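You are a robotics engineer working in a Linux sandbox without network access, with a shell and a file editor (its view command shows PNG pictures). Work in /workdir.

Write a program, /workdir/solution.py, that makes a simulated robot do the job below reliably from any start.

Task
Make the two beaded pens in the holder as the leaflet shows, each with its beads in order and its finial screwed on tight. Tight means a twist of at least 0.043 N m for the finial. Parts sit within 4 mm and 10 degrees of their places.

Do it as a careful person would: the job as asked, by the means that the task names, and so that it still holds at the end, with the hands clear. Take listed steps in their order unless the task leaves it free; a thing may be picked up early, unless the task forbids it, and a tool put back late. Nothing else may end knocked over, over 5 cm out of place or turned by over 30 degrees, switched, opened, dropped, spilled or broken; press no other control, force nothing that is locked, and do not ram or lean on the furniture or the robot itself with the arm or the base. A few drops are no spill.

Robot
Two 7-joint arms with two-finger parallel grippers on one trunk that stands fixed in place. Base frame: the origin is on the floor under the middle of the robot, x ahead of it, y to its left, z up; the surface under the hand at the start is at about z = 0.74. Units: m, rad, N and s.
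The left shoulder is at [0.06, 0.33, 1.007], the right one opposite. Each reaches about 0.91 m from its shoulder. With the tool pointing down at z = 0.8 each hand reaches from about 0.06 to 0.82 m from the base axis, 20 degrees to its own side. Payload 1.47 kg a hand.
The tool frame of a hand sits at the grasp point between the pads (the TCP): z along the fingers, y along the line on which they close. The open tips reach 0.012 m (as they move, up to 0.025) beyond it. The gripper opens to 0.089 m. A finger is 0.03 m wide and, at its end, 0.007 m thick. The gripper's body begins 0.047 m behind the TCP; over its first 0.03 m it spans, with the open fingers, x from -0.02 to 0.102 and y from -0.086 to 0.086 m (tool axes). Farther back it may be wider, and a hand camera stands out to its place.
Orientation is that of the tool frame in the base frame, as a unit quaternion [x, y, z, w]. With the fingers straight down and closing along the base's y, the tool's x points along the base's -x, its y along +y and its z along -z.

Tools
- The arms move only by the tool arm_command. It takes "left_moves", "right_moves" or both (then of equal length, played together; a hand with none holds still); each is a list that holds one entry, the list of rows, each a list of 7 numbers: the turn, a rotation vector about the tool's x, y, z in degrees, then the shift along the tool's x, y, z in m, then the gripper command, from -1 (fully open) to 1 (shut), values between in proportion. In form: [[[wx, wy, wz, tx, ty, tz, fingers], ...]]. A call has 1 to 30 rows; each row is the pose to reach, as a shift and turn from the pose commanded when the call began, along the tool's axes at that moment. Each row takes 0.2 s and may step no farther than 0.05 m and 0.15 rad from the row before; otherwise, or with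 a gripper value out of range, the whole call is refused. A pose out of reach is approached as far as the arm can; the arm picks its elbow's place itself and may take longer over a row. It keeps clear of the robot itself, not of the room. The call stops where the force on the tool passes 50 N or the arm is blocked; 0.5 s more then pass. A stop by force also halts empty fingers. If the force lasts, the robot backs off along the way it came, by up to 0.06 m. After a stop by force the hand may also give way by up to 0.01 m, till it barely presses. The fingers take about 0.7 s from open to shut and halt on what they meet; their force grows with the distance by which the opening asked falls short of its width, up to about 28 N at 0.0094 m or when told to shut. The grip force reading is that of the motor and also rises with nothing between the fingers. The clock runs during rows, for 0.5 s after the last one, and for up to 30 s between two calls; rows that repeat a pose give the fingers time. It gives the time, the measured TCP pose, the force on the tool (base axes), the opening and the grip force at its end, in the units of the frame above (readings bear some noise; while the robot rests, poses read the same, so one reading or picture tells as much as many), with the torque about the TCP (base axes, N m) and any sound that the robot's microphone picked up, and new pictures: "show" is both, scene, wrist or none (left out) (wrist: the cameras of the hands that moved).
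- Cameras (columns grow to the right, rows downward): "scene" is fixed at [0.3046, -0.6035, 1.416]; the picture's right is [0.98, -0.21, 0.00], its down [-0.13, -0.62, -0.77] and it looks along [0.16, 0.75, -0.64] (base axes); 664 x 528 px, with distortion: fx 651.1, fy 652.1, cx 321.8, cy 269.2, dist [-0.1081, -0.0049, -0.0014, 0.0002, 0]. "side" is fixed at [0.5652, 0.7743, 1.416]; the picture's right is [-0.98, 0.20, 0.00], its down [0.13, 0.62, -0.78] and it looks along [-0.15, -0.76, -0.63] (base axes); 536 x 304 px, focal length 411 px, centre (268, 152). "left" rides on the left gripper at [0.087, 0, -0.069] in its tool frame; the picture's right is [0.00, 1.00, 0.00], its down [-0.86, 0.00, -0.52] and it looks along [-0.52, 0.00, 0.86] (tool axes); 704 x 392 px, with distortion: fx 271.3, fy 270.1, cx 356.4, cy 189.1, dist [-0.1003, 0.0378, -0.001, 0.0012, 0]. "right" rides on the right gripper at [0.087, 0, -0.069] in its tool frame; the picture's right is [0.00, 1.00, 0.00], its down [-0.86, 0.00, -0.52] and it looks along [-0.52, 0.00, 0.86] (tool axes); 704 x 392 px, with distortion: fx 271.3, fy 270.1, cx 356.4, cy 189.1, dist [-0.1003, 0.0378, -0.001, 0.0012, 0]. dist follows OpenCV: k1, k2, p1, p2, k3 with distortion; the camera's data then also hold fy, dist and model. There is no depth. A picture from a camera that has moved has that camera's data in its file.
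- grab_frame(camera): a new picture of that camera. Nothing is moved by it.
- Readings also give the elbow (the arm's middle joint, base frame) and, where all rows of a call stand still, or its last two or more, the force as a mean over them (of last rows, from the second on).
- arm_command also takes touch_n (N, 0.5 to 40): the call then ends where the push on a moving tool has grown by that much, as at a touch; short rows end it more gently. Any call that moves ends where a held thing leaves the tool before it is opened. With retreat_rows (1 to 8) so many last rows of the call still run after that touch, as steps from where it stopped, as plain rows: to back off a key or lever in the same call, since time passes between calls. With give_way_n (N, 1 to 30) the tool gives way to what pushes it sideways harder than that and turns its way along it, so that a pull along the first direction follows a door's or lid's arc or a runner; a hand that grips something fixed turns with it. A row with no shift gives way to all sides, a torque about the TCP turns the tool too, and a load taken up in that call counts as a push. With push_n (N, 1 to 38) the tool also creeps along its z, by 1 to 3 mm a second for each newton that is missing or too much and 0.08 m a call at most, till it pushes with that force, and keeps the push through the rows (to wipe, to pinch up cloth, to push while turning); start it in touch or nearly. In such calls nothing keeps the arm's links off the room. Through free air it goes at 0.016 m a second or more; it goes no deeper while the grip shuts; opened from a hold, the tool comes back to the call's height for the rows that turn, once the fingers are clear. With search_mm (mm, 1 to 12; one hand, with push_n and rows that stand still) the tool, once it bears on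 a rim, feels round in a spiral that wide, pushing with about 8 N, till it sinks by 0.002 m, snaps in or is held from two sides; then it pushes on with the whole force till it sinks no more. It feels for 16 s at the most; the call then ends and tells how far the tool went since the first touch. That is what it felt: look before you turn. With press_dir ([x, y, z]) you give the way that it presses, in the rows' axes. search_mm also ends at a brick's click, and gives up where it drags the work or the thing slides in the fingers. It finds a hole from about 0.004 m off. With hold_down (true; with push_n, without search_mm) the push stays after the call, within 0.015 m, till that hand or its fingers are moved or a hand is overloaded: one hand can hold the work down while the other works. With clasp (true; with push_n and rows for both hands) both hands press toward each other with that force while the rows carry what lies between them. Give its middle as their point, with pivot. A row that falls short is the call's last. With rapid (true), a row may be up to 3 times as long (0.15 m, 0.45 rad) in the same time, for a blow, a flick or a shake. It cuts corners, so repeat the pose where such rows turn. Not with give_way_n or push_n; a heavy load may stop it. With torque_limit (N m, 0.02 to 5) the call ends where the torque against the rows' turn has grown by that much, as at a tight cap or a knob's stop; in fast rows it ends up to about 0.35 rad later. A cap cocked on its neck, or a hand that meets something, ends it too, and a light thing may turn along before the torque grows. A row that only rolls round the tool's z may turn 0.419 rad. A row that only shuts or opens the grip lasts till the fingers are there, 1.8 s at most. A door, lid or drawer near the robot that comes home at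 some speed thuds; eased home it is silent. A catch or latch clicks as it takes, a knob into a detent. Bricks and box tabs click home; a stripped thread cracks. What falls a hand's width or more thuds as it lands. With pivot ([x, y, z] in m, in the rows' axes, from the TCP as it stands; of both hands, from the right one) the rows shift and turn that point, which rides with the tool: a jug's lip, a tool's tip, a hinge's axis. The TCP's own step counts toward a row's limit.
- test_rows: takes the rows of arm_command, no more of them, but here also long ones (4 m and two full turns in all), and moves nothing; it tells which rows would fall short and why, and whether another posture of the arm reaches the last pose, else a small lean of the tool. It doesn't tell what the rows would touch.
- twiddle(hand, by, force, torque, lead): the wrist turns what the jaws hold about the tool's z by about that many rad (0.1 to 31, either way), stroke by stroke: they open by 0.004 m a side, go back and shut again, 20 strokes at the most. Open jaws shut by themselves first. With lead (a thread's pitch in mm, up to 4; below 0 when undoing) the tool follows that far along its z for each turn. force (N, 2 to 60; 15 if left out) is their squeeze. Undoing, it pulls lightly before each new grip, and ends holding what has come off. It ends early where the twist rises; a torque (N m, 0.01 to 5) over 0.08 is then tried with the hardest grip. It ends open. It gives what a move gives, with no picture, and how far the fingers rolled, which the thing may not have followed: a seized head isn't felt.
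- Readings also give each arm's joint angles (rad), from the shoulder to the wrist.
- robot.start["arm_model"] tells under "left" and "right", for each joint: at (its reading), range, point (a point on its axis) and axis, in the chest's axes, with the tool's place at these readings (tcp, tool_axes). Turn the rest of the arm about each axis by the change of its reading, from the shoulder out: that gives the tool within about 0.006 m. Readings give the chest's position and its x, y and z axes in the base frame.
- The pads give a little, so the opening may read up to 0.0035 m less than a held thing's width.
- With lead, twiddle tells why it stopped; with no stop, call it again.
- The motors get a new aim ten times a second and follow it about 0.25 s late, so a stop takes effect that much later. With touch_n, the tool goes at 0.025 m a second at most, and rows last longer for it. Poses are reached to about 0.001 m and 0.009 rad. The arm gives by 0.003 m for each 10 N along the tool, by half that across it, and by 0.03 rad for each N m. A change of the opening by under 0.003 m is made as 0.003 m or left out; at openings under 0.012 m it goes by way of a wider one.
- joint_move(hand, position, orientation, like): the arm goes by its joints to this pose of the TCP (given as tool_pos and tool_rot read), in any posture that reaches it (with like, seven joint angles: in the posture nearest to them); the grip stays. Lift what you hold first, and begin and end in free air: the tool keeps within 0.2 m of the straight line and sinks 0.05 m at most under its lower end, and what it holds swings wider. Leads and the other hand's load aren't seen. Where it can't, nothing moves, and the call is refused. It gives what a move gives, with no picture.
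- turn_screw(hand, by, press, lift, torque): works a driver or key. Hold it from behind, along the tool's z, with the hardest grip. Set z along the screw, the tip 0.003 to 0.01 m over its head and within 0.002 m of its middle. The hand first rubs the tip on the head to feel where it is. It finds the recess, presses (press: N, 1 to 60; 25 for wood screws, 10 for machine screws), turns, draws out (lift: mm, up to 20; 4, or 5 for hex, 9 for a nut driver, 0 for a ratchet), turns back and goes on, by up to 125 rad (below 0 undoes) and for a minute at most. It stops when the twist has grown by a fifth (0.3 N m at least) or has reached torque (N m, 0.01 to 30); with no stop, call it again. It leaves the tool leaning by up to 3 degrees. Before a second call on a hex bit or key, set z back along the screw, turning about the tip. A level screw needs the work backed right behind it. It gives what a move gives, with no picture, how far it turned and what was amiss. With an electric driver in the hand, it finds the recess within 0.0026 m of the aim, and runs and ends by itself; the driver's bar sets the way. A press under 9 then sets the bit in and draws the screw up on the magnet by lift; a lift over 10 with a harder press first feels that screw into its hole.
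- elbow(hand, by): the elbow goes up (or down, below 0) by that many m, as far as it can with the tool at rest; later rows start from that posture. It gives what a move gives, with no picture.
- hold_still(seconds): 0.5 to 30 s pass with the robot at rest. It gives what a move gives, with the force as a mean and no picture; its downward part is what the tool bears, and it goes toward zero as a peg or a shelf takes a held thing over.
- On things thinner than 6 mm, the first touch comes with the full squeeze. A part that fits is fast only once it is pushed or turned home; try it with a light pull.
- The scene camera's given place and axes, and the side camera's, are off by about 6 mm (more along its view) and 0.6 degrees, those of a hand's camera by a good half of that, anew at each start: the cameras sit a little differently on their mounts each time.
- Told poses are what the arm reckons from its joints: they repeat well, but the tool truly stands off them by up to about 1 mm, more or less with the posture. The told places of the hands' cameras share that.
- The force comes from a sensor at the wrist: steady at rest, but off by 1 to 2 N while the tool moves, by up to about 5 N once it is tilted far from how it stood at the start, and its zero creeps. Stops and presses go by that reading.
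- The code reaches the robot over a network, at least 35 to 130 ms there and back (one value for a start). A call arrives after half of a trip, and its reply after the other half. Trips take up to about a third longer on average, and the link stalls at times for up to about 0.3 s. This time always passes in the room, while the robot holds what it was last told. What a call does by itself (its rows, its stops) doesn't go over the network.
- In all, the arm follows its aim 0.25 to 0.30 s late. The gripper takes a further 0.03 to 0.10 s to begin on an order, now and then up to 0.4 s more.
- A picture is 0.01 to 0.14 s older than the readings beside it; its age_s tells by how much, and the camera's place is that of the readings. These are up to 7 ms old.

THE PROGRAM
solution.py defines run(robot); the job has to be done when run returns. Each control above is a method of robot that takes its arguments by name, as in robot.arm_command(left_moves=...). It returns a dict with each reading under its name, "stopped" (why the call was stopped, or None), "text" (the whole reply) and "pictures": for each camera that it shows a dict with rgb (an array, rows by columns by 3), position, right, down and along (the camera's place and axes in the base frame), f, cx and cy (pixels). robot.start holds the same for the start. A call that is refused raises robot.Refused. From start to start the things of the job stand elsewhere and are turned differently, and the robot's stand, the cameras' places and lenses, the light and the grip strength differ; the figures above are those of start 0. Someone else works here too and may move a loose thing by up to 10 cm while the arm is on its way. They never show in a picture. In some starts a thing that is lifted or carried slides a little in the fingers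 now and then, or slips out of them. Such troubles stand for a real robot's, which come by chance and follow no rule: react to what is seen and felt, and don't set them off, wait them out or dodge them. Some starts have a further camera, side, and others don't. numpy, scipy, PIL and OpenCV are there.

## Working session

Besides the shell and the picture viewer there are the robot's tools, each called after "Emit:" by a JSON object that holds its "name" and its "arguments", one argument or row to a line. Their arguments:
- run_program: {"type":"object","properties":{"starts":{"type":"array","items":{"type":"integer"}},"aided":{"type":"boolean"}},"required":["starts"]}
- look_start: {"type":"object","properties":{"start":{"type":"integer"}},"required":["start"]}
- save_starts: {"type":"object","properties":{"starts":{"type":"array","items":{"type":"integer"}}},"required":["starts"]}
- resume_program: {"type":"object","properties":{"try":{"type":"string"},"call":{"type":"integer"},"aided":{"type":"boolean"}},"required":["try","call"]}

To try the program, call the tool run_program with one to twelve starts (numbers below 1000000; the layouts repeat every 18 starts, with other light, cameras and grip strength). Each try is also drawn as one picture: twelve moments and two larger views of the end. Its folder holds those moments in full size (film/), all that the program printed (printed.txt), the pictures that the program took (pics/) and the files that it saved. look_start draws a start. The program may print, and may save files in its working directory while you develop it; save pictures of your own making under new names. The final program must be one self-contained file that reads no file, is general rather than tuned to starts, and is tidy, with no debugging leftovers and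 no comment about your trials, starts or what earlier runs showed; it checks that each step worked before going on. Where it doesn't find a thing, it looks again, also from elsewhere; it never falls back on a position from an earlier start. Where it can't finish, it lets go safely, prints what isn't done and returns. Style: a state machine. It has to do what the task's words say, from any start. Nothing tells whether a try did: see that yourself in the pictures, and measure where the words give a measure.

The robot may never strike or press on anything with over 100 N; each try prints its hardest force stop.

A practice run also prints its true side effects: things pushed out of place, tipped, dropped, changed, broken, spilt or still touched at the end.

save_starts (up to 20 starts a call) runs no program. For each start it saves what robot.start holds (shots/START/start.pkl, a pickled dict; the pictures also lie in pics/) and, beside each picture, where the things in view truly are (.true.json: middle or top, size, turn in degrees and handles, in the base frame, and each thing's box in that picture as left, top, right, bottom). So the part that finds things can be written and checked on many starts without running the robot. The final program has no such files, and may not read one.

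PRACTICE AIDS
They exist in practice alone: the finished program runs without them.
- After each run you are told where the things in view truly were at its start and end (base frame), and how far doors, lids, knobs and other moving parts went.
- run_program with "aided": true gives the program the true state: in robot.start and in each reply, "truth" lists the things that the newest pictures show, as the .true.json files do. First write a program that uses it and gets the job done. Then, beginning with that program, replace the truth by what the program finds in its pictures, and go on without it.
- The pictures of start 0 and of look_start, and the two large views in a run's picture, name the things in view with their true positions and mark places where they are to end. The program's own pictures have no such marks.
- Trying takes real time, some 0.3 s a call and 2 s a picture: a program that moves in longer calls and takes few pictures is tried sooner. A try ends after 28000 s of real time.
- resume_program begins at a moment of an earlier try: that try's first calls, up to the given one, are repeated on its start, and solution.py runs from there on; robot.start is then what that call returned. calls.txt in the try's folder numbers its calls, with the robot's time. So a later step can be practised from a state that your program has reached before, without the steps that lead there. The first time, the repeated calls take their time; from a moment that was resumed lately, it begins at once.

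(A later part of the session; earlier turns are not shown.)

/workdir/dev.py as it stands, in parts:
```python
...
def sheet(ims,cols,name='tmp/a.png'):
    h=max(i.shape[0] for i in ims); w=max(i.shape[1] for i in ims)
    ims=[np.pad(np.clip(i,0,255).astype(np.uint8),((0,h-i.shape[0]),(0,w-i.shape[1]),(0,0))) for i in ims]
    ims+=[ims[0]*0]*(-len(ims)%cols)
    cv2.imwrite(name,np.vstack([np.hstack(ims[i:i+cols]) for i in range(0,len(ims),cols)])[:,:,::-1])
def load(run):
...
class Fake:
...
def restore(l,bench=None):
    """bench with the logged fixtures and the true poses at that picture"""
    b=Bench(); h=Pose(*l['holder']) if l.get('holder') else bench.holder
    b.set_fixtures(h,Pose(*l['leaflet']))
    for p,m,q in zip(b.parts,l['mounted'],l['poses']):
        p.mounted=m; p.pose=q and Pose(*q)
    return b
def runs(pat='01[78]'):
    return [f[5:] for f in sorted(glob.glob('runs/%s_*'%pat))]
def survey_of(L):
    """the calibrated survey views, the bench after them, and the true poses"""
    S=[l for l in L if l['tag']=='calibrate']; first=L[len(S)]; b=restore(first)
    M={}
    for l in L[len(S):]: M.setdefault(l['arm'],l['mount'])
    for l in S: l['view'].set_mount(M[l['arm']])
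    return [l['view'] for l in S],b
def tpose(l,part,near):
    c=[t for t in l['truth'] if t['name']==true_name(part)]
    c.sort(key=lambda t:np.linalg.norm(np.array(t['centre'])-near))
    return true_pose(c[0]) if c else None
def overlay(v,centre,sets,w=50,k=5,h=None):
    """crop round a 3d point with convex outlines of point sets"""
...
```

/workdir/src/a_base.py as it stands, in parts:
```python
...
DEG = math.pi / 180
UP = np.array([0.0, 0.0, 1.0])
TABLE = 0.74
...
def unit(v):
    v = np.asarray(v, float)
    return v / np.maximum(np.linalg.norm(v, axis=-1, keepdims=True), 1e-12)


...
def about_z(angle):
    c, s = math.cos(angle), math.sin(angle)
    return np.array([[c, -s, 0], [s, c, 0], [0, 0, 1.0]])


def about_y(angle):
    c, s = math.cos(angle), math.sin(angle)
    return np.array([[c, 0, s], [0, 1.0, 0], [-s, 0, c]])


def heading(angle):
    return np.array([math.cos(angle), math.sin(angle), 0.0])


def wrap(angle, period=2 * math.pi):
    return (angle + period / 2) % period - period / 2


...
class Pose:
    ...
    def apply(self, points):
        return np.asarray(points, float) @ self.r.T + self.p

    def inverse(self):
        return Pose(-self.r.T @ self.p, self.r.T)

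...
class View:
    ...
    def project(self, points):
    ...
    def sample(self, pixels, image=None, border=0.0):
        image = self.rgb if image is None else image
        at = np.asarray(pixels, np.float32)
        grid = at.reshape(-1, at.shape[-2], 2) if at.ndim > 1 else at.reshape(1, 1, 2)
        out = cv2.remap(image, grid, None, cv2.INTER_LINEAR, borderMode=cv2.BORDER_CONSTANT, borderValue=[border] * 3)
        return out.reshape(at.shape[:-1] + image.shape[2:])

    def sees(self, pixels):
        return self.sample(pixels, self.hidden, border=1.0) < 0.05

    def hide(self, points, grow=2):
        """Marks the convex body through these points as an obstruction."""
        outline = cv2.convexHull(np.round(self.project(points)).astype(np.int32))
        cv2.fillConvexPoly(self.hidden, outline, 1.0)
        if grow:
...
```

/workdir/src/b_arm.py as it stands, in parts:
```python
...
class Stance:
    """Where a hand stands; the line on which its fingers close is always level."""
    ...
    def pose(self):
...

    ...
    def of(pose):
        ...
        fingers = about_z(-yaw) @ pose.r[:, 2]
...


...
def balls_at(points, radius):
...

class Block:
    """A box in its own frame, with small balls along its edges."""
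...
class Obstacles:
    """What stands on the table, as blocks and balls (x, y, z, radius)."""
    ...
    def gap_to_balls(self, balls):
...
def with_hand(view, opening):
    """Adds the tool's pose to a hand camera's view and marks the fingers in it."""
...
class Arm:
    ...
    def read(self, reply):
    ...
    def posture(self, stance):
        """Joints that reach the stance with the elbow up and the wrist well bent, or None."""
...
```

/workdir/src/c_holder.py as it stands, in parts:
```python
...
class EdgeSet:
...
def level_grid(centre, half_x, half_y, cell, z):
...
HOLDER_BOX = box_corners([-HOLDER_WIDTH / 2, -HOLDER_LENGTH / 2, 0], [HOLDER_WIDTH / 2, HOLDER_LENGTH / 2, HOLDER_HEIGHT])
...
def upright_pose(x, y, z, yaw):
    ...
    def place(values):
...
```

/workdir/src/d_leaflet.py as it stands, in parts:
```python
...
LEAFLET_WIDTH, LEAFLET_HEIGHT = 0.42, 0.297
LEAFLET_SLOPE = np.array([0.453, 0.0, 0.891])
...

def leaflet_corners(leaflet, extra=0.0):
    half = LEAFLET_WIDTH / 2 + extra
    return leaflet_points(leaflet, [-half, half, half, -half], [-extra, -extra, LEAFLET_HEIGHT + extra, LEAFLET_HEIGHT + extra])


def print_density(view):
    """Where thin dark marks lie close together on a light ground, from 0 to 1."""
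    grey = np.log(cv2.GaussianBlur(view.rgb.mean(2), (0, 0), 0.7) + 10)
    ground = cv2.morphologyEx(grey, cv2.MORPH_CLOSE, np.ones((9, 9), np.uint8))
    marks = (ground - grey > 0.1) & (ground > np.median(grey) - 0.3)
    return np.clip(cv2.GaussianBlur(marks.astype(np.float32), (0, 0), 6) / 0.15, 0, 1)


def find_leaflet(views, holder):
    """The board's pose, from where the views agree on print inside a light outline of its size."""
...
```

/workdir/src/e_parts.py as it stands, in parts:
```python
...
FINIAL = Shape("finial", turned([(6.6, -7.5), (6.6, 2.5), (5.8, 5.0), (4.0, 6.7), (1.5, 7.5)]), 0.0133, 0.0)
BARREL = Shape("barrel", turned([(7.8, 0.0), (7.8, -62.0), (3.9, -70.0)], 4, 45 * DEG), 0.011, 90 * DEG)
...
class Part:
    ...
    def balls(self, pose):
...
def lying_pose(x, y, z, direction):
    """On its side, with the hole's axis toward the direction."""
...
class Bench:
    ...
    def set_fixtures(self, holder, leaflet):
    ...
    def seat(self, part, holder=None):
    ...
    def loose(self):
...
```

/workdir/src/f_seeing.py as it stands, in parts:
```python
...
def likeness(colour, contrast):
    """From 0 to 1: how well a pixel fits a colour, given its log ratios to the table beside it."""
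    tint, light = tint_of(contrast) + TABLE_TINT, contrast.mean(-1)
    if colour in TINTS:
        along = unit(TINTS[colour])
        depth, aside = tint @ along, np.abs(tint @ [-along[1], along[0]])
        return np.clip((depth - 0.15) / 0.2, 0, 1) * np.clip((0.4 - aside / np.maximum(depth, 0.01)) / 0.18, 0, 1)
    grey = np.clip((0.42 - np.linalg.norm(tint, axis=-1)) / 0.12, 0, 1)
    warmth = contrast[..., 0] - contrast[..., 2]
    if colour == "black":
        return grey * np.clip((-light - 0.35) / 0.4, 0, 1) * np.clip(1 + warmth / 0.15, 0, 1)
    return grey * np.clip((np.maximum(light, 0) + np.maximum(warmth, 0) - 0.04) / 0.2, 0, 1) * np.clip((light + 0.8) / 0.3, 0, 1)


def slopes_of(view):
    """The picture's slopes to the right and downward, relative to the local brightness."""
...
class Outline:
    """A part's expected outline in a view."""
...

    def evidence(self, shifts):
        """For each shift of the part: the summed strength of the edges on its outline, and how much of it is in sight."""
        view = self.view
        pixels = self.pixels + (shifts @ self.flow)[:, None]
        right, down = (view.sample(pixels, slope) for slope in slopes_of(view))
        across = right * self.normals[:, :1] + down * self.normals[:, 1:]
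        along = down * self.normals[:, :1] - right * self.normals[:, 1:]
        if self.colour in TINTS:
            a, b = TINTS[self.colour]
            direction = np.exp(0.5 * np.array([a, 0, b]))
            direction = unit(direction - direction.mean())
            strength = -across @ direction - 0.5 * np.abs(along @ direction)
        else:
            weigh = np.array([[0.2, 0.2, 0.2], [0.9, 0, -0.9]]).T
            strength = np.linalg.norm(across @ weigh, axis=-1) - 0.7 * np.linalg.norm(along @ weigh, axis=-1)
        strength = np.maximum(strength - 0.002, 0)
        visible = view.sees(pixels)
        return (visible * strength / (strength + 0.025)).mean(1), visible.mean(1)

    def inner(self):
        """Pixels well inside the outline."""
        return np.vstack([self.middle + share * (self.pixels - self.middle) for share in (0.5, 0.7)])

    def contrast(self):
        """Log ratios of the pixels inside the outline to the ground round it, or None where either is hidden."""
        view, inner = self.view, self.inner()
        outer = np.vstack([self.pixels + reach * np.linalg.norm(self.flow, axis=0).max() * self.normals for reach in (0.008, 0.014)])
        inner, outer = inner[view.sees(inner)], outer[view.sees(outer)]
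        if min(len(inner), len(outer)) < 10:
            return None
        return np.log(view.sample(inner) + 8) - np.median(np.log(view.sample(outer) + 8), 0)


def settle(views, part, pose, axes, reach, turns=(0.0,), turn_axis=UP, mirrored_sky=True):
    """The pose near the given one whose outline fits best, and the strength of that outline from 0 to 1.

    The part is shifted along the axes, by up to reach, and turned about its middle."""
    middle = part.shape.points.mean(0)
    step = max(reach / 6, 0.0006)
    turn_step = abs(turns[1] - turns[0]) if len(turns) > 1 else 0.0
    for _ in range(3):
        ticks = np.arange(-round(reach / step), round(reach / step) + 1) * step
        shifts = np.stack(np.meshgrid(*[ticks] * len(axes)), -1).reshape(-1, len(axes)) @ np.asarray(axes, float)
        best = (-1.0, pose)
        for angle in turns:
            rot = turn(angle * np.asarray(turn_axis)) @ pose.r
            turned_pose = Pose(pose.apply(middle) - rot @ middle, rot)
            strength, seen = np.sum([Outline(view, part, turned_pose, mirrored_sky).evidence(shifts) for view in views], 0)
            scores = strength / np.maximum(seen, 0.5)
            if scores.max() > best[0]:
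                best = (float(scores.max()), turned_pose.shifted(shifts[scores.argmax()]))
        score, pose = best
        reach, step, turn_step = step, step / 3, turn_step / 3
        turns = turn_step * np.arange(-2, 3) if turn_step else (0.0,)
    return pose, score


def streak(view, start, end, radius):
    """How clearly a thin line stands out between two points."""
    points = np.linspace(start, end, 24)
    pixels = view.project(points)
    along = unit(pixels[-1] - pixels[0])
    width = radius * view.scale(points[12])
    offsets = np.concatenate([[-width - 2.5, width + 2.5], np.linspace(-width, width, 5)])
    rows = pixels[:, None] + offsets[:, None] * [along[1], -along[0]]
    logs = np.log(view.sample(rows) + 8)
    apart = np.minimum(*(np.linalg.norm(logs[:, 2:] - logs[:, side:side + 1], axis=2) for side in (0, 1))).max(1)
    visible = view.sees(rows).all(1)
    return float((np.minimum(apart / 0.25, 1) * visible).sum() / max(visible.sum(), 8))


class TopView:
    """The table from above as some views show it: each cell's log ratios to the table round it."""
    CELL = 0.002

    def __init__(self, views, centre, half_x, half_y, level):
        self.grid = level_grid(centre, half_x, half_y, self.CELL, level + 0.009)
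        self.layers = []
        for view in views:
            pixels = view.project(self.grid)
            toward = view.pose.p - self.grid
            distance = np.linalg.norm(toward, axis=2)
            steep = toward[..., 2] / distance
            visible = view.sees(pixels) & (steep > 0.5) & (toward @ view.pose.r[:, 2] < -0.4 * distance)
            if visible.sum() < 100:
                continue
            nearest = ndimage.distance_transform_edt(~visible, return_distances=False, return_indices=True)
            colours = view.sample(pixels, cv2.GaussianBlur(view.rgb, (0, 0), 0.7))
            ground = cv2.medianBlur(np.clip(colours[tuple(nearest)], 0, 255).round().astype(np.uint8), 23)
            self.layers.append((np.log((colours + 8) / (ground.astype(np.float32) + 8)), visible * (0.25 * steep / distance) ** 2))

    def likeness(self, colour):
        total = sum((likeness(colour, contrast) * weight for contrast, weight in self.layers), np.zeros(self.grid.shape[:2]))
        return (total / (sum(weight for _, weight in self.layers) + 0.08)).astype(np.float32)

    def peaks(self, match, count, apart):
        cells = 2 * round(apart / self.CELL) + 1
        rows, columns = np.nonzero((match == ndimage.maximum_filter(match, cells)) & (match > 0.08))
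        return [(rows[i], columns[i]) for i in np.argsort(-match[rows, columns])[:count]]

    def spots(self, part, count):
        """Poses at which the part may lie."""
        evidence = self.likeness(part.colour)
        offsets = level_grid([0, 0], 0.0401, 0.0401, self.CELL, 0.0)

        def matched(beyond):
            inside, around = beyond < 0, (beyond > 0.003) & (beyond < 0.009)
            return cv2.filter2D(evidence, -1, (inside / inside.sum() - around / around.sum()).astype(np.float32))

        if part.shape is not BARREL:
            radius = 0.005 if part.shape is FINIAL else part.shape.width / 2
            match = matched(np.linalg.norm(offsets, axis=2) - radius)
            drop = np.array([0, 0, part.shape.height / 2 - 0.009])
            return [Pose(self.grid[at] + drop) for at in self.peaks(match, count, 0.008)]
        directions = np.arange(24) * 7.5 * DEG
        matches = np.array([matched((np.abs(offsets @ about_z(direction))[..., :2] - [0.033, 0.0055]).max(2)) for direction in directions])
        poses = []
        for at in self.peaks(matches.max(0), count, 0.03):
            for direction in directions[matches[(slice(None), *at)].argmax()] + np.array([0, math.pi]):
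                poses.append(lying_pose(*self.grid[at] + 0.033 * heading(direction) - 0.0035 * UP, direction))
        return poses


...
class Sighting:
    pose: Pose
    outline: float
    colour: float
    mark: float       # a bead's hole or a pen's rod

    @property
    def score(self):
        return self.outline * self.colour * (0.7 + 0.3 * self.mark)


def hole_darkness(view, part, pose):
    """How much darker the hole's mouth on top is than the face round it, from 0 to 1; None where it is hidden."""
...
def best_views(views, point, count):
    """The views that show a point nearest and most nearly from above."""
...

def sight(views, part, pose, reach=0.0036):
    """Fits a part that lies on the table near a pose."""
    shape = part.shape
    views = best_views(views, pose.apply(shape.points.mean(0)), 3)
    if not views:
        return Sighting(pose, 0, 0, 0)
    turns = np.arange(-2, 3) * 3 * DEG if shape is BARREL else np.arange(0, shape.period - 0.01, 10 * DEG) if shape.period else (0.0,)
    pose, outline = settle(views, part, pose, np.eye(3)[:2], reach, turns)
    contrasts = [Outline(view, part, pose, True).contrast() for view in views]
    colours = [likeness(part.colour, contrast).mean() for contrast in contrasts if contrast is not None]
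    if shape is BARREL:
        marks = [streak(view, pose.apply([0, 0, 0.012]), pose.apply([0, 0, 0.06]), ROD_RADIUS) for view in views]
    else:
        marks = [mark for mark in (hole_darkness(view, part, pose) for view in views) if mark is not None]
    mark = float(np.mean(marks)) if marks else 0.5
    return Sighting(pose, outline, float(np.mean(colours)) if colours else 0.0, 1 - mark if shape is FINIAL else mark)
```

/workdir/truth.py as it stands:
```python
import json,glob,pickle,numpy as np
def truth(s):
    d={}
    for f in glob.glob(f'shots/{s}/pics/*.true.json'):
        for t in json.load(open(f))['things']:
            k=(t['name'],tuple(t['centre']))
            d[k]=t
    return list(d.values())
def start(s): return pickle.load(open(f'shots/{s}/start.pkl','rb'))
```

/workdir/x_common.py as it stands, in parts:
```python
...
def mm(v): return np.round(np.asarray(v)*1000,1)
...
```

View /workdir/tmp/a.png

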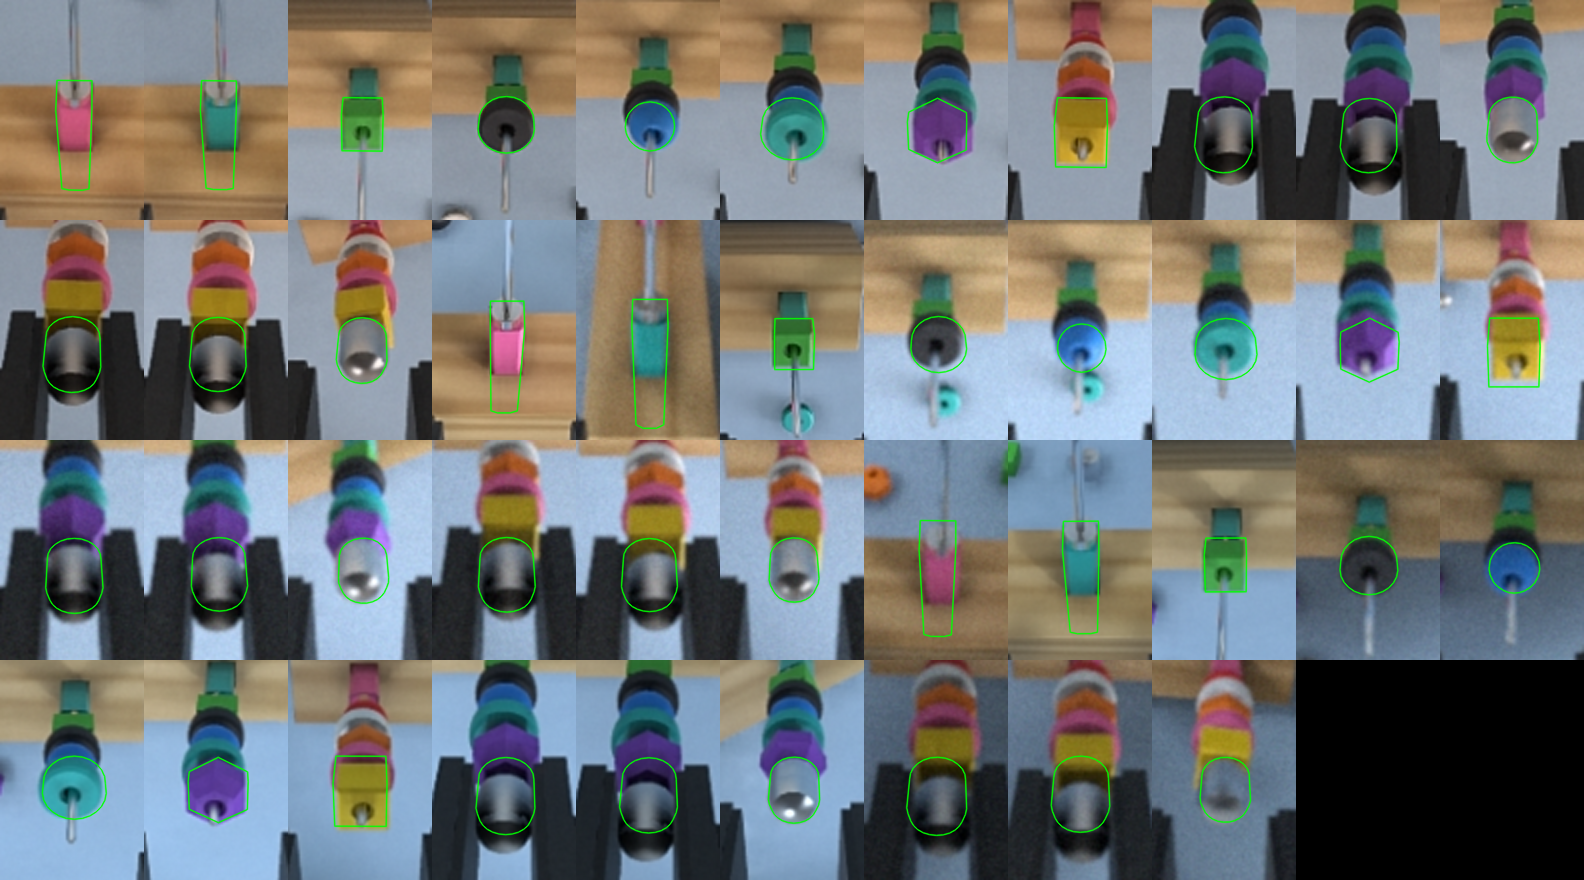

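```bash
cd /workdir && cat > t15.py <<'E'
from dev import *
for r in runs():
    L=load(r); l=L[-1]
    print(r,[(t['name'][:6],round(wrap(t['yaw']*DEG-(45*DEG if 0 else 0),(90 if 'cube' in t['name'] or 'pen' in t['name'] else 60)*DEG)/DEG),t['tilt']) for t in l['truth'] if any(k in t['name'] for k in('cube','hexagon','pen'))])
E
python t15.py; ls runs/018_start7 runs/018_start7/* | head -30; cat start0/pics/000_scene.true.json 2>/dev/null | head -c 1500; ls start0/pics
```

```text
017_start1 [('pink p', -4, 0), ('orange', 26, 0), ('yellow', 42, 0), ('teal p', -2, 0), ('green ', 42, 0), ('purple', 28, 0)]
017_start5 [('pink p', -4, 0), ('orange', 28, 0), ('yellow', 43, 0), ('teal p', -4, 0), ('green ', 42, 0), ('purple', 28, 0)]
018_start10 [('pink p', -3, 0), ('orange', 26, 0), ('yellow', 42, 0), ('teal p', -3, 0), ('green ', 41, 0), ('purple', 26, 0)]
018_start11 [('pink p', -3, 0), ('orange', 26, 0), ('yellow', 42, 0), ('teal p', -4, 0), ('green ', 39, 0), ('purple', 22, 0)]
018_start16 [('pink p', -4, 0), ('orange', 27, 0), ('yellow', 42, 0), ('teal p', -4, 0), ('green ', 41, 0), ('purple', 28, 0)]
018_start2 [('pink p', -4, 0), ('orange', 26, 0), ('yellow', 42, 0), ('teal p', -2, 0), ('green ', 43, 0), ('purple', 29, 0)]
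018_start3 [('pink p', -3, 0), ('orange', 26, 0), ('yellow', 41, 0), ('teal p', -4, 0), ('green ', 41, 0), ('purple', 28, 0)]
018_start6 [('pink p', -3, 0), ('orange', 26, 0), ('yellow', 42, 0), ('teal p', -2, 0), ('green ', 43, 0), ('purple', 26, 0)]
018_start7 [('pink p', -4, 0), ('orange', 26, 0), ('yellow', 43, 0), ('teal p', -4, 0), ('green ', 42, 0), ('purple', 26, 0)]
018_start8 [('pink p', -3, 0), ('orange', 26, 0), ('yellow', 42, 0), ('teal p', -3, 0), ('green ', 41, 0), ('purple', 26, 0)]
runs/018_start7/calls.txt
runs/018_start7/film.png
runs/018_start7/log.pkl
runs/018_start7/out.txt
runs/018_start7/printed.txt
runs/018_start7/solution.py

runs/018_start7:
calls.txt
film
film.png
log.pkl
out.txt
pics
printed.txt
solution.py

runs/018_start7/film:
00_0s.png
01_24s.png
02_55s.png
03_81s.png
04_107s.png
05_142s.png
06_190s.png
07_240s.png
08_304s.png
09_379s.png
10_591s.png
11_786s.png
000_left.json
000_left.png
000_right.json
000_right.png
000_scene.json
000_scene.png
000_side.json
000_side.png
```

```bash
cd /workdir && cat runs/018_start16/out.txt | head -12; grep -n -i "block" runs/018_start16/calls.txt | head; sed -n 60,66p runs/018_start16/calls.txt | cut -c1-300; cat > t15.py <<'E'
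from dev import *
A={n:Arm(Fake(0),n) for n in('left','right')}
print(A['left'].kinematics.limits)
for r in runs():
    L=load(r); o=[]
    for l in L:
        st=Stance.of(Pose(*l['tool'])); a=A[l['arm']]; j=a.posture(st)
        w=st.pose.apply([0,0,-0.25])
        o.append((round(float(j[3]),2) if j is not None else 9,l['tag'],l['part'],l['arm'],mm(w).round().tolist(),round(st.pitch/DEG)))
    print(r,sorted(o,key=lambda x:-x[0])[:2])
E
python t15.py
```

```text
left holder [ 525.  -150.   740.3] 0.66 [ -3.9  -0.4   2.7  -4.9  16.3 -11.3] 0.99 5
   [joint_move] [-0.52 -0.62  0.    2.41  0.    1.35 -1.92]
   [joint_move] [ 0.1  -0.03 -0.01  2.14 -0.54  0.66  1.04]
   [joint_move] [ 0.36  0.09 -0.    1.84 -0.    1.21 -2.19]
right holder [ 525.6 -149.6  739.9] 0.32 [  2.6  -2.2   1.3  -1.8  -1.4 -11.8] 1.0 5
   [joint_move] [ 0.46  0.05 -0.    1.72 -0.    1.37  0.46]
   [joint_move] [-0.01 -0.46  0.11  2.54 -0.47  0.69  1.03]
   [joint_move] [ 0.31 -0.06 -0.    1.84 -0.    1.36  0.3 ]
   [arm_command stopped: stopped in row 4 (right hand): the arm was blocked (arm near the robot's body); the commanded pose is now the measured one]
locate, green cube (right pen): the right hand did not arrive (stopped in row 4 (right hand): the arm was blocked (arm near the robot's body); the commanded pose is now the measured one)
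   [joint_move] [ 0.61 -0.88  0.1   2.79 -0.41  0.89  1.04]
FOUND [0.611, -0.03, 0.747] 0 5.0
60 97.0 s grab_frame
61 100.5 s arm_command
62 100.6 s grab_frame
63 102.5 s arm_command
64 104.4 s arm_command
65 105.4 s arm_command
66 106.4 s arm_command
[[-3.05433  3.05433]
 [-2.02458  2.05949]
 [-3.05433  3.05433]
 [-0.05236  3.15905]
 [-3.05433  3.05433]
 [-1.65806  3.10669]
 [-3.05433  3.05433]]
017_start1 [(9, 'locate', 7, 'left', [526.0, 210.0, 1056.0], 31), (3.07, 'calibrate', None, 'right', [242.0, -250.0, 1128.0], 31)]
017_start5 [(9, 'locate', 11, 'right', [463.0, -160.0, 1055.0], 31), (9, 'verify', 12, 'left', [524.0, 10.0, 1192.0], 0)]
018_start10 [(3.07, 'calibrate', None, 'right', [242.0, -250.0, 1128.0], 31), (3.05, 'calibrate', None, 'left', [252.0, 394.0, 1128.0], 31)]
018_start11 [(3.06, 'calibrate', None, 'left', [252.0, 394.0, 1127.0], 31), (3.06, 'calibrate', None, 'right', [243.0, -250.0, 1129.0], 31)]
018_start16 [(9, 'verify', 1, 'right', [232.0, -192.0, 981.0], 60), (3.06, 'calibrate', None, 'right', [242.0, -250.0, 1129.0], 31)]
018_start2 [(3.06, 'calibrate', None, 'right', [244.0, -249.0, 1128.0], 31), (3.05, 'calibrate', None, 'left', [252.0, 395.0, 1128.0], 31)]
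018_start3 [(3.06, 'calibrate', None, 'right', [242.0, -249.0, 1128.0], 31), (3.05, 'calibrate', None, 'left', [252.0, 393.0, 1128.0], 31)]
018_start6 [(9, 'verify', 1, 'right', [231.0, -190.0, 980.0], 60), (3.06, 'calibrate', None, 'right', [244.0, -250.0, 1129.0], 31)]
018_start7 [(9, 'locate', 6, 'left', [488.0, 230.0, 1055.0], 31), (3.06, 'calibrate', None, 'right', [242.0, -249.0, 1128.0], 31)]
018_start8 [(9, 'verify', 0, 'left', [281.0, 40.0, 982.0], 60), (9, 'verify', 1, 'right', [283.0, -39.0, 981.0], 60)]
```

```bash
cd /workdir && python - <<'E'
s=open('src/f_seeing.py').read()

s=s.replace('''    grey = np.clip((0.42 - np.linalg.norm(tint, axis=-1)) / 0.12, 0, 1)
    warmth = contrast[..., 0] - contrast[..., 2]
    if colour == "black":
        return grey * np.clip((-light - 0.35) / 0.4, 0, 1) * np.clip(1 + warmth / 0.15, 0, 1)
    return grey''','''    grey = np.clip((0.42 - np.linalg.norm(tint, axis=-1)) / 0.12, 0, 1)
    warmth = contrast[..., 0] - contrast[..., 2]
    if colour == "chrome":
        wooden = np.clip((1.0 - np.linalg.norm(tint, axis=-1)) / 0.3, 0, 1) * np.clip((0.2 - np.abs(tint.sum(-1))) / 0.08, 0, 1)
        return np.maximum(grey, wooden) * np.clip((np.maximum(light, 0) + np.maximum(warmth, 0) - 0.03) / 0.13, 0, 1)
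    if colour == "black":
        return grey * np.clip((-light - 0.35) / 0.4, 0, 1) * np.clip(1 + warmth / 0.15, 0, 1)
    return grey''')

s=s.replace('''    def evidence(self, shifts):
        """For each shift of the part: the summed strength of the edges on its outline, and how much of it is in sight."""
''','''    def edges(self, shifts):
        """For each shift of the part and each point of its outline: how strong the edge is, and whether it is in sight."""
''')
s=s.replace('''        return (visible * strength / (strength + 0.025)).mean(1), visible.mean(1)
''','''        return visible * strength / (strength + 0.025), visible

    def closure(self):
        """The strength of the edges on the weaker half of the outline, which tells a small thing from a corner of a large one."""
        strength, visible = (values[0] for values in self.edges(np.zeros((1, 3))))
        sectors = [part.mean() for part in np.array_split(strength[visible], 8)] if visible.sum() >= 8 else [0.0]
        return float(np.mean(sorted(sectors)[:4]))
''')
s=s.replace("strength, seen = np.sum([Outline(view, part, turned_pose, mirrored_sky).evidence(shifts) for view in views], 0)",
 "strength, seen = sum(np.mean(Outline(view, part, turned_pose, mirrored_sky).edges(shifts), 2) for view in views)")

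a=s.index("def streak("); e=s.index("class TopView")
s=s[:a]+'''def streak(view, start, end):
    """From 0 to 1: how clearly a rod lies between two points; None where that is hidden."""
    aside = unit(np.cross(end - start, view.pose.p - start))
    pixels = view.project(np.linspace(start, end, 32)[:, None] + np.linspace(-0.006, 0.006, 25)[:, None] * aside)
    visible = view.sees(pixels).all(1).reshape(4, 8).all(1)
    if not visible.any():
        return None
    profiles = np.log(view.sample(pixels) + 8).reshape(4, 8, 25, 3).mean(1)[visible]
    before, after = profiles[:, 7:-7] - profiles[:, 1:-13], profiles[:, 7:-7] - profiles[:, 13:-1]
    ridge = np.where(before * after > 0, np.minimum(np.abs(before), np.abs(after)), 0).mean(2).max(1)
    return float(np.minimum(ridge / 0.1, 1).mean())


'''+s[e:]

s=s.replace("def __init__(self, views, centre, half_x, half_y, level):\n        self.grid = level_grid(centre, half_x, half_y, self.CELL, level + 0.009)\n        self.layers = []",
 "def __init__(self, views, centre, half_x, half_y):\n        self.grid = level_grid(centre, half_x, half_y, self.CELL, TABLE + 0.009)\n        self.layers, self.grounds, self.weights = [], [], []")
s=s.replace('''            self.layers.append((np.log((colours + 8) / (ground.astype(np.float32) + 8)), visible * (0.25 * steep / distance) ** 2))

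    def likeness(self, colour):
        total = sum((likeness(colour, contrast) * weight for contrast, weight in self.layers), np.zeros(self.grid.shape[:2]))
        return (total / (sum(weight for _, weight in self.layers) + 0.08)).astype(np.float32)
''','''            ground = np.log(ground.astype(np.float32) + 8)
            self.layers.append(np.log(colours + 8) - ground)
            self.grounds.append(ground[..., 1] - ground[..., 2])
            self.weights.append((visible * (0.25 * steep / distance) ** 2).astype(np.float32))

    def blend(self, maps):
        total = sum((values * weight for values, weight in zip(maps, self.weights)), np.zeros(self.grid.shape[:2]))
        return (total / (sum(self.weights) + 0.08)).astype(np.float32)

    def clutter(self):
        """Low blocks over the large patches that are much yellower than the table, such as paper or wood."""
        yellowness = self.blend(self.grounds)
        count, labels, stats, _ = cv2.connectedComponentsWithStats(np.uint8(yellowness > np.median(yellowness) + 0.36))
        blocks = []
        for label in range(1, count):
            if stats[label, cv2.CC_STAT_AREA] * self.CELL ** 2 > 0.05 ** 2:
                middle, size, angle = cv2.minAreaRect(self.grid[labels == label][:, :2].astype(np.float32))
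                half = np.array(size) / 2 + 0.004
                blocks.append(Block(upright_pose(*middle, TABLE, angle * DEG), [*-half, 0], [*half, 0.01], 0.01))
        return blocks
''')
s=s.replace('''    def peaks(self, match, count, apart):''','''    def peaks(self, match, apart):''')
s=s.replace("np.argsort(-match[rows, columns])[:count]]","np.argsort(-match[rows, columns])[:40]]")
s=s.replace('''    def spots(self, part, count):
        """Poses at which the part may lie."""
        evidence = self.likeness(part.colour)''','''    def spots(self, part):
        """Poses at which the part may lie, the likeliest first."""
        evidence = self.blend([likeness(part.colour, contrast) for contrast in self.layers])''')
s=s.replace("self.peaks(match, count, 0.008)","self.peaks(match, 0.008)")
s=s.replace('''        poses = []
        for at in self.peaks(matches.max(0), count, 0.03):
            for direction in directions[matches[(slice(None), *at)].argmax()] + np.array([0, math.pi]):
                poses.append(lying_pose(*self.grid[at] + 0.033 * heading(direction) - 0.0035 * UP, direction))
        return poses
''','''        found = [(self.grid[at], directions[matches[(slice(None), *at)].argmax()]) for at in self.peaks(matches.max(0), 0.03)]
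        return [lying_pose(*middle + 0.033 * heading(direction) - 0.0035 * UP, direction) for middle, direction in found]
''')

a=s.index("def sight(")
s=s[:a]+'''def middle_of(part, pose):
    return pose.apply(part.shape.points.mean(0) if part.shape is BARREL else np.zeros(3))


def mean_of(values, otherwise):
    values = [value for value in values if value is not None]
    return float(np.mean(values)) if values else otherwise


def sight(views, part, pose):
    """Fits a part that lies near a pose; None where no view shows that place."""
    shape = part.shape
    views = best_views(views, middle_of(part, pose), 3)
    if not views:
        return None
    turns = np.arange(-2, 3) * 3 * DEG if shape is BARREL else np.arange(0, shape.period - 0.01, 10 * DEG) if shape.period else (0.0,)
    pose, _ = settle(views, part, pose, np.eye(3)[:2], 0.0036, turns)
    outlines = [Outline(view, part, pose, True) for view in views]
    colour = mean_of([outline.colouring() for outline in outlines], None)
    if colour is None:
        return None
    if shape is BARREL:
        mark = mean_of([streak(view, pose.apply([0, 0, 0.014]), pose.apply([0, 0, 0.062])) for view in views], 0.5)
    else:
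        mark = mean_of([hole_darkness(view, part, pose) for view in views], 0.5)
    return Sighting(pose, mean_of([outline.closure() for outline in outlines], 0), colour, 1 - mark if shape is FINIAL else mark)
'''
s=s.replace('''    def contrast(self):
        """Log ratios of the pixels inside the outline to the ground round it, or None where either is hidden."""
        view, inner = self.view, self.inner()
        outer = np.vstack([self.pixels + reach * np.linalg.norm(self.flow, axis=0).max() * self.normals for reach in (0.008, 0.014)])
        inner, outer = inner[view.sees(inner)], outer[view.sees(outer)]
        if min(len(inner), len(outer)) < 10:
            return None
        return np.log(view.sample(inner) + 8) - np.median(np.log(view.sample(outer) + 8), 0)
''','''    def colouring(self, ground=None):
        """How well the inside has the part's colour, against the ground's pixels; None where either is hidden."""
        view = self.view
        inner = np.vstack([self.middle + share * (self.pixels - self.middle) for share in (0.5, 0.7)])
        if ground is None:
            ground = np.vstack([self.pixels + reach * np.linalg.norm(self.flow, axis=0).max() * self.normals for reach in (0.008, 0.014)])
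        inner, ground = inner[view.sees(inner)], ground[view.sees(ground)]
        if min(len(inner), len(ground)) < 10:
            return None
        return float(likeness(self.colour, np.log(view.sample(inner) + 8) - np.median(np.log(view.sample(ground) + 8), 0)).mean())
''')
a=s.index("    def inner(self):"); e=s.index("    def colouring")
s=s[:a]+s[e:]
open('src/f_seeing.py','w').write(s)

s=open('src/d_leaflet.py').read()
a=s.index("def leaflet_corners"); e=s.index("def print_density")
s=s[:a]+'''def hide_leaflet(view, leaflet):
    rows, columns = view.hidden.shape
    board = leaflet @ Pose(np.zeros(3), about_y(math.asin(LEAFLET_SLOPE[0])))
    eye = board.inverse().apply(view.pose.p)
    rays = view.rays(np.stack(np.meshgrid(np.arange(1.5, columns, 4), np.arange(1.5, rows, 4)), -1)) @ board.r
    hit = eye - rays * (eye[0] / np.where(np.abs(rays[..., :1]) > 1e-6, rays[..., :1], 1e-6))
    covered = (eye[0] * rays[..., 0] < 0) & (np.abs(hit[..., 1]) < LEAFLET_WIDTH / 2 + 0.012) & (hit[..., 2] > -0.003)
    covered &= hit[..., 2] < LEAFLET_HEIGHT + 0.012
    view.hidden = np.maximum(view.hidden, cv2.resize(covered.astype(np.float32), (columns, rows)))


'''+s[e:]
open('src/d_leaflet.py','w').write(s)
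E
cat > t10.py <<'E'
from dev import *
def mask(v,b):
    v.hide(b.holder.apply(HOLDER_BOX),1); hide_leaflet(v,b.leaflet)
    for p in b.parts:
        if p.mounted: v.hide(b.seat(p).apply(p.shape.points),4)
R={}; ims=[]
def evaluate(r,tag,V,b,top,truthposes):
    for p in b.loose():
        others=[q for q in b.loose() if q.colour==p.colour and q.shape is p.shape]
        taken=Obstacles(b.fixtures+clutter,[q.balls(truthposes[q]) for q in b.loose()])
        spots=top.spots(p)
        free=[s for s in spots if taken.gap_to_balls(balls_at(middle_of(p,s),0.004))>0][:3]
        bad=[x for x in (sight(V,p,s) for s in free) if x]
        g=sight(V,p,truthposes[p]); 
        rest=Obstacles(b.fixtures+clutter,[q.balls(truthposes[q]) for q in b.loose() if q not in others])
        order=[s for s in spots if rest.gap_to_balls(balls_at(middle_of(p,s),0.004))>0]
        hit=[np.linalg.norm((middle_of(p,s)-middle_of(p,truthposes[p]))[:2])<0.005 for s in order]
        c=middle_of(p,truthposes[p]); inside=np.all(c[:2]>top.grid[5,5,:2]) and np.all(c[:2]<top.grid[-5,-5,:2])
        f=max(bad,key=lambda s:s.score) if bad else None
        key=(tag,p.colour+' '+p.shape.name); R.setdefault(key,[[],[],[]])
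        if g and inside:
            R[key][0].append(g.score); R[key][2].append(hit.index(True) if any(hit) else 9)
            if g.score<0.2: v=best_views(V,c,1)[0]; ims.append(overlay(v,c,[],40,3)); print('weak',r,key,np.round([g.outline,g.colour,g.mark],2))
        R[key][1].append(f.score if f else 0)
        if f and f.score>0.2: v=best_views(V,middle_of(p,f.pose),1)[0]; ims.append(overlay(v,middle_of(p,f.pose),[],40,3)); print('false',r,key,np.round([f.outline,f.colour,f.mark],2))
        if p.shape is BARREL and g and inside:
            m=middle_of(p,g.pose); rev=Pose(2*m-g.pose.p+0.004*g.pose.r[:,2],about_z(math.pi)@g.pose.r); rev.p=m+(m-g.pose.p)*1.0
            rev.p=g.pose.apply([0,0,-0.067]); h=sight(V,p,rev)
            R.setdefault((tag,'flip'),[[],[],[]]); R[(tag,'flip')][0].append(g.score-h.score); R[(tag,'flip')][1].append(h.mark); R[(tag,'flip')][2].append(0)
for r in runs():
    L=load(r); V,b=survey_of(L)
    for v in V: v.hidden[:]=0; with_hand(v,0.032)
    leaf=find_leaflet(V[::2],b.holder); b.set_fixtures(b.holder,leaf)
    for v in V: mask(v,b)
    top=TopView(V,[0.56,-0.04],0.3,0.5); clutter=top.clutter()
    print(r,[(mm(c.pose.p[:2]).round().tolist(),mm(c.high[:2]).round().tolist()) for c in clutter])
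    evaluate(r,'survey',V,b,top,{p:p.pose for p in b.parts})
    for l in [l for l in L if l['tag'] in('locate',)]:
        b=restore(l); b.set_fixtures(b.holder,leaf); v=l['view']; mask(v,b); p=b.parts[l['part']]
        T={q:tpose(l,q,q.pose.p) or q.pose for q in b.loose()}
        T={q:t if np.linalg.norm(t.p-q.pose.p)<0.03 else q.pose for q,t in T.items()}
        evaluate(r,l['tag'],[v],b,TopView([v],p.pose.p,0.14,0.14),T)
for k,(g,f,rank) in sorted(R.items()):
    print(*k,len(g),'true',np.percentile(g,[0,5,50]).round(2),'false',np.percentile(f,[90,100]).round(2),'rank',np.bincount(rank)[:10])
sheet(ims[:96],12)
E
python t10.py > tmp/o.txt; grep -c weak tmp/o.txt; grep -c ^false tmp/o.txt; grep -v -e ^weak -e ^false tmp/o.txt
```

```text
3
139
017_start1 [([758.0, 406.0], [56.0, 104.0])]
017_start5 []
018_start10 [([805.0, 379.0], [57.0, 83.0])]
018_start11 [([804.0, 356.0], [106.0, 58.0])]
018_start16 [([754.0, 356.0], [108.0, 106.0])]
018_start2 [([755.0, 381.0], [81.0, 107.0])]
018_start3 [([757.0, 406.0], [56.0, 105.0])]
018_start6 [([753.0, 356.0], [106.0, 109.0])]
018_start7 [([748.0, 432.0], [30.0, 86.0])]
018_start8 [([786.0, 431.0], [31.0, 76.0])]
locate black disc 21 true [0.46 0.51 0.79] false [0.1  0.26] rank [19  0  0  0  0  0  0  0  0  2]
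locate blue round 30 true [0.61 0.7  0.79] false [0.01 0.04] rank [30]
locate chrome finial 89 true [0.05 0.25 0.59] false [0.37 0.75] rank [74  5  4  1  0  0  1  0  0  4]
locate flip 28 true [0.   0.08 0.27] false [0.5 0.5] rank [28]
locate green cube 18 true [0.73 0.74 0.82] false [0. 0.] rank [18]
locate orange hexagon 34 true [0.51 0.68 0.87] false [0.   0.13] rank [32  0  0  0  0  0  0  0  0  2]
locate pink barrel 14 true [0.71 0.75 0.83] false [0. 0.] rank [13  0  0  0  0  0  0  0  0  1]
locate pink disc 38 true [0.66 0.74 0.82] false [0. 0.] rank [38]
locate purple hexagon 30 true [0.64 0.65 0.74] false [0. 0.] rank [30]
locate red round 19 true [0.74 0.83 0.88] false [0. 0.] rank [19]
locate teal barrel 14 true [0.62 0.63 0.77] false [0. 0.] rank [ 0  0  0  0  0  0  0  0  0 14]
locate teal disc 27 true [0.66 0.68 0.78] false [0. 0.] rank [26  0  0  0  0  0  0  0  0  1]
locate white disc 21 true [0.52 0.6  0.76] false [0.04 0.19] rank [21]
locate yellow cube 28 true [0.69 0.73 0.86] false [0.   0.02] rank [26  0  0  0  0  0  0  0  0  2]
survey black disc 10 true [0.49 0.55 0.78] false [0.09 0.11] rank [9 0 0 0 0 0 0 0 0 1]
survey blue round 10 true [0.63 0.66 0.77] false [0.01 0.01] rank [10]
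survey chrome finial 20 true [0.07 0.26 0.55] false [0.17 0.25] rank [9 8 0 2 0 0 0 0 0 0]
survey flip 20 true [0.11 0.16 0.21] false [0.19 0.25] rank [20]
survey green cube 10 true [0.68 0.69 0.75] false [0. 0.] rank [10]
survey orange hexagon 10 true [0.73 0.75 0.85] false [0. 0.] rank [10]
survey pink barrel 10 true [0.71 0.72 0.74] false [0.   0.01] rank [10]
survey pink disc 10 true [0.76 0.76 0.81] false [0. 0.] rank [10]
survey purple hexagon 10 true [0.41 0.46 0.71] false [0. 0.] rank [10]
survey red round 10 true [0.58 0.65 0.86] false [0. 0.] rank [10]
survey teal barrel 10 true [0.54 0.55 0.7 ] false [0.01 0.01] rank [ 0  0  0  0  0  0  0  0  0 10]
survey teal disc 10 true [0.49 0.58 0.73] false [0.   0.01] rank [10]
survey white disc 10 true [0.51 0.52 0.65] false [0.04 0.1 ] rank [10]
survey yellow cube 10 true [0.81 0.82 0.83] false [0.   0.01] rank [10]
```

View /workdir/tmp/a.png

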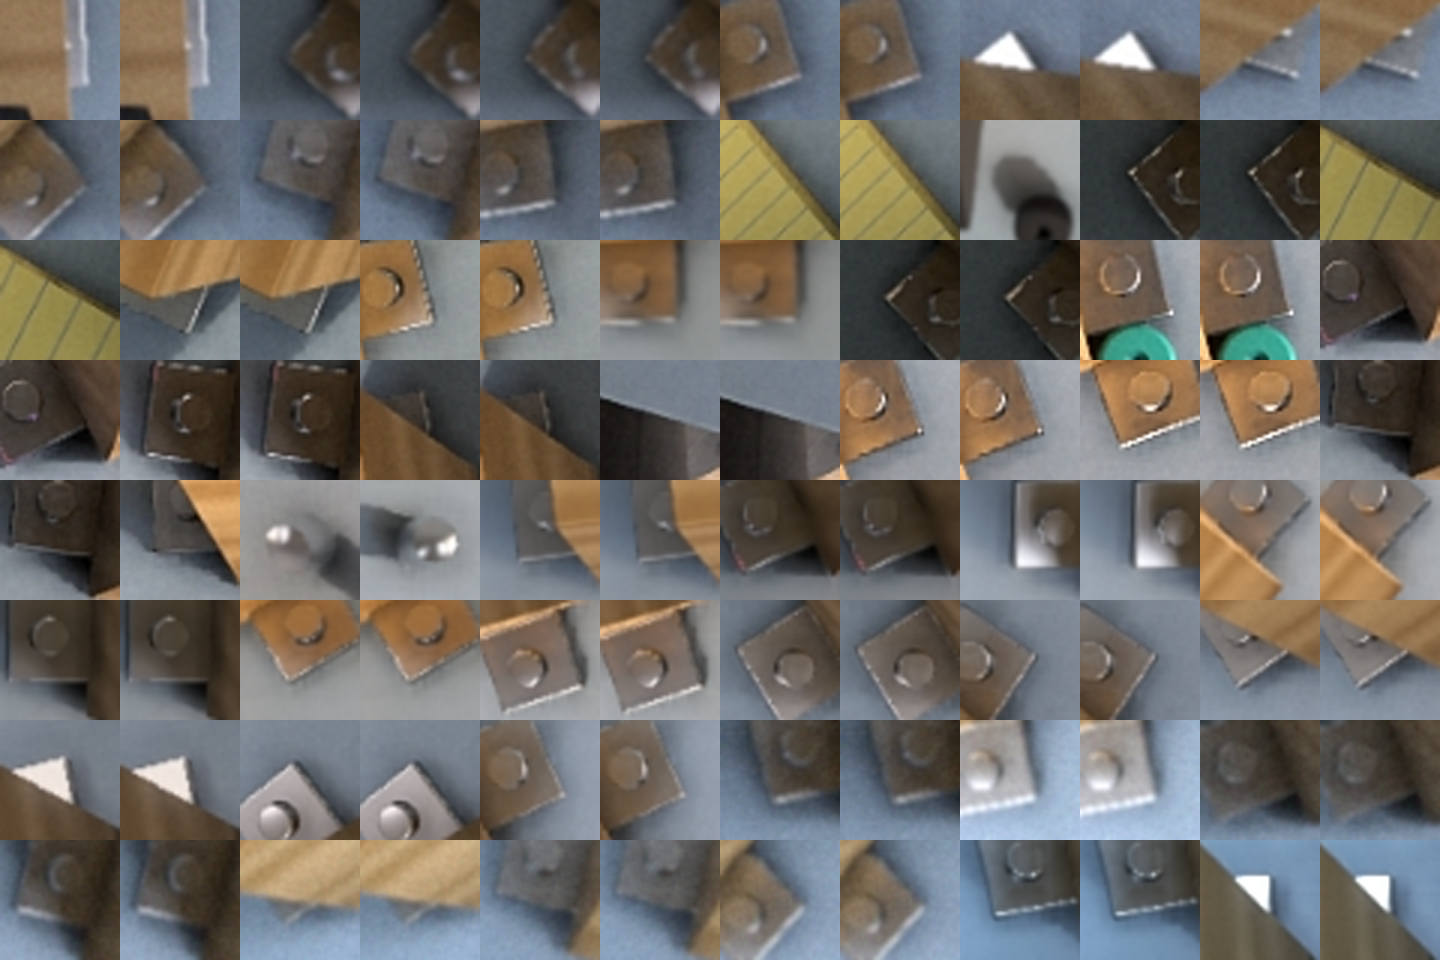

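```bash
cd /workdir && grep ^weak tmp/o.txt; python - <<'E'
s=open('src/e_parts.py').read()
s=s.replace('''    @property
    def radius(self):''','''    @property
    def middle(self):
        return (self.points[:, 2].min() + self.height / 2) * UP

    @property
    def radius(self):''')
open('src/e_parts.py','w').write(s)
s=open('src/f_seeing.py').read()
a=s.index("def middle_of"); e=s.index("def mean_of")
s=s[:a]+s[e:]
s=s.replace("middle_of(part, pose)","pose.apply(shape.middle)").replace("    middle = part.shape.points.mean(0)\n    step","    middle = part.shape.middle\n    step")
s=s.replace('''        return float(likeness(self.colour, np.log(view.sample(inner) + 8) - np.median(np.log(view.sample(ground) + 8), 0)).mean())
''','''        share = likeness(self.colour, np.log(view.sample(inner) + 8) - np.median(np.log(view.sample(ground) + 8), 0)).mean()
        return min(float(share) / (0.6 if self.colour == "chrome" else 1), 1.0)
''')
open('src/f_seeing.py','w').write(s)
s=open('t10.py').read()
s=s.replace("R={}; ims=[]","R={}; ims=[]\ndef middle_of(p,s): return s.apply(p.shape.middle)\ndef foot(p,s): return balls_at(middle_of(p,s)*[1,1,0]+UP*(TABLE+0.002),0.004)")
s=s.replace("balls_at(middle_of(p,s),0.004))>0","foot(p,s))>0").replace("<0.005 for s in order","<0.007 for s in order").replace("g.score<0.2","g.score<0.33").replace("f.score>0.2","f.score>0.12")
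s=s.replace("key=(tag,","key=(tag+('*' if tag=='locate' and p is b.parts[l['part']] else ''),")
open('t10.py','w').write(s)
E
python t10.py > tmp/o.txt; grep -e ^weak -e ^false tmp/o.txt | grep -v "xx" | cut -c1-90| uniq | head -60; grep -v -e ^weak -e ^false -e ^01 tmp/o.txt | grep -e fini -e black -e white -e barrel
```

```text
weak 018_start11 ('survey', 'chrome finial') [0.19 0.42 0.74]
weak 018_start11 ('locate', 'chrome finial') [0.28 0.58 0.94]
weak 018_start3 ('locate', 'chrome finial') [0.56 0.1  0.5 ]
false 017_start5 ('survey', 'chrome finial') [0.25 1.   1.  ]
false 017_start5 ('locate', 'black disc') [0.41 0.76 0.5 ]
false 017_start5 ('locate', 'chrome finial') [0.16 1.   1.  ]
false 017_start5 ('locate', 'chrome finial') [0.13 1.   1.  ]
false 017_start5 ('locate*', 'black disc') [0.46 0.53 0.  ]
false 017_start5 ('locate', 'chrome finial') [0.31 1.   1.  ]
false 017_start5 ('locate*', 'chrome finial') [0.29 0.68 1.  ]
false 018_start10 ('locate', 'black disc') [0.34 0.54 0.  ]
false 018_start10 ('locate', 'chrome finial') [0.51 0.61 0.24]
false 018_start10 ('locate', 'chrome finial') [0.48 1.   0.5 ]
false 018_start10 ('locate', 'chrome finial') [0.43 1.   0.55]
weak 018_start11 ('survey', 'chrome finial') [0.19 0.7  0.74]
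weak 018_start11 ('locate', 'chrome finial') [0.28 0.96 0.94]
weak 018_start11 ('locate', 'chrome finial') [0.38 1.   0.5 ]
weak 018_start11 ('locate', 'chrome finial') [0.43 1.   0.21]
weak 018_start11 ('locate*', 'chrome finial') [0.34 1.   0.57]
false 018_start16 ('locate', 'chrome finial') [0.31 1.   1.  ]
false 018_start2 ('locate', 'black disc') [0.3  0.41 0.91]
false 018_start3 ('locate', 'white disc') [0.22 1.   0.5 ]
weak 018_start3 ('locate', 'chrome finial') [0.56 0.16 0.5 ]
false 018_start6 ('locate', 'chrome finial') [0.6 1.  0.5]
false 018_start7 ('locate', 'black disc') [0.5  0.45 0.  ]
false 018_start7 ('locate', 'chrome finial') [0.2 1.  1. ]
false 018_start7 ('locate*', 'chrome finial') [0.2 1.  1. ]
false 018_start7 ('locate', 'chrome finial') [0.16 1.   0.82]
false 018_start7 ('locate*', 'black disc') [0.25 0.76 0.  ]
locate black disc 8 true [0.51 0.59 0.79] false [0.11 0.26] rank [7 0 0 0 0 0 0 0 0 1]
locate chrome finial 64 true [0.08 0.33 0.59] false [0.08 0.51] rank [52  7  2  0  1  0  0  0  0  2]
locate pink barrel 1 true [0.82 0.82 0.82] false [0.   0.01] rank [1]
locate teal barrel 4 true [0.62 0.62 0.7 ] false [0. 0.] rank [3 0 0 0 0 0 0 0 0 1]
locate white disc 8 true [0.52 0.55 0.64] false [0.04 0.19] rank [8]
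locate* black disc 13 true [0.46 0.58 0.78] false [0.11 0.17] rank [13]
locate* chrome finial 25 true [0.3  0.42 0.6 ] false [0.08 0.2 ] rank [24  1]
locate* pink barrel 11 true [0.78 0.79 0.83] false [0. 0.] rank [11]
locate* teal barrel 10 true [0.7  0.7  0.78] false [0. 0.] rank [10]
locate* white disc 13 true [0.73 0.73 0.79] false [0.01 0.04] rank [13]
survey black disc 10 true [0.49 0.55 0.78] false [0.09 0.11] rank [10]
survey chrome finial 20 true [0.12 0.34 0.56] false [0.13 0.25] rank [10  7  2  0  0  0  0  0  0  0]
survey pink barrel 10 true [0.71 0.72 0.73] false [0.01 0.01] rank [10]
survey teal barrel 10 true [0.54 0.55 0.7 ] false [0.01 0.02] rank [10]
survey white disc 10 true [0.51 0.52 0.65] false [0.04 0.1 ] rank [10]
```

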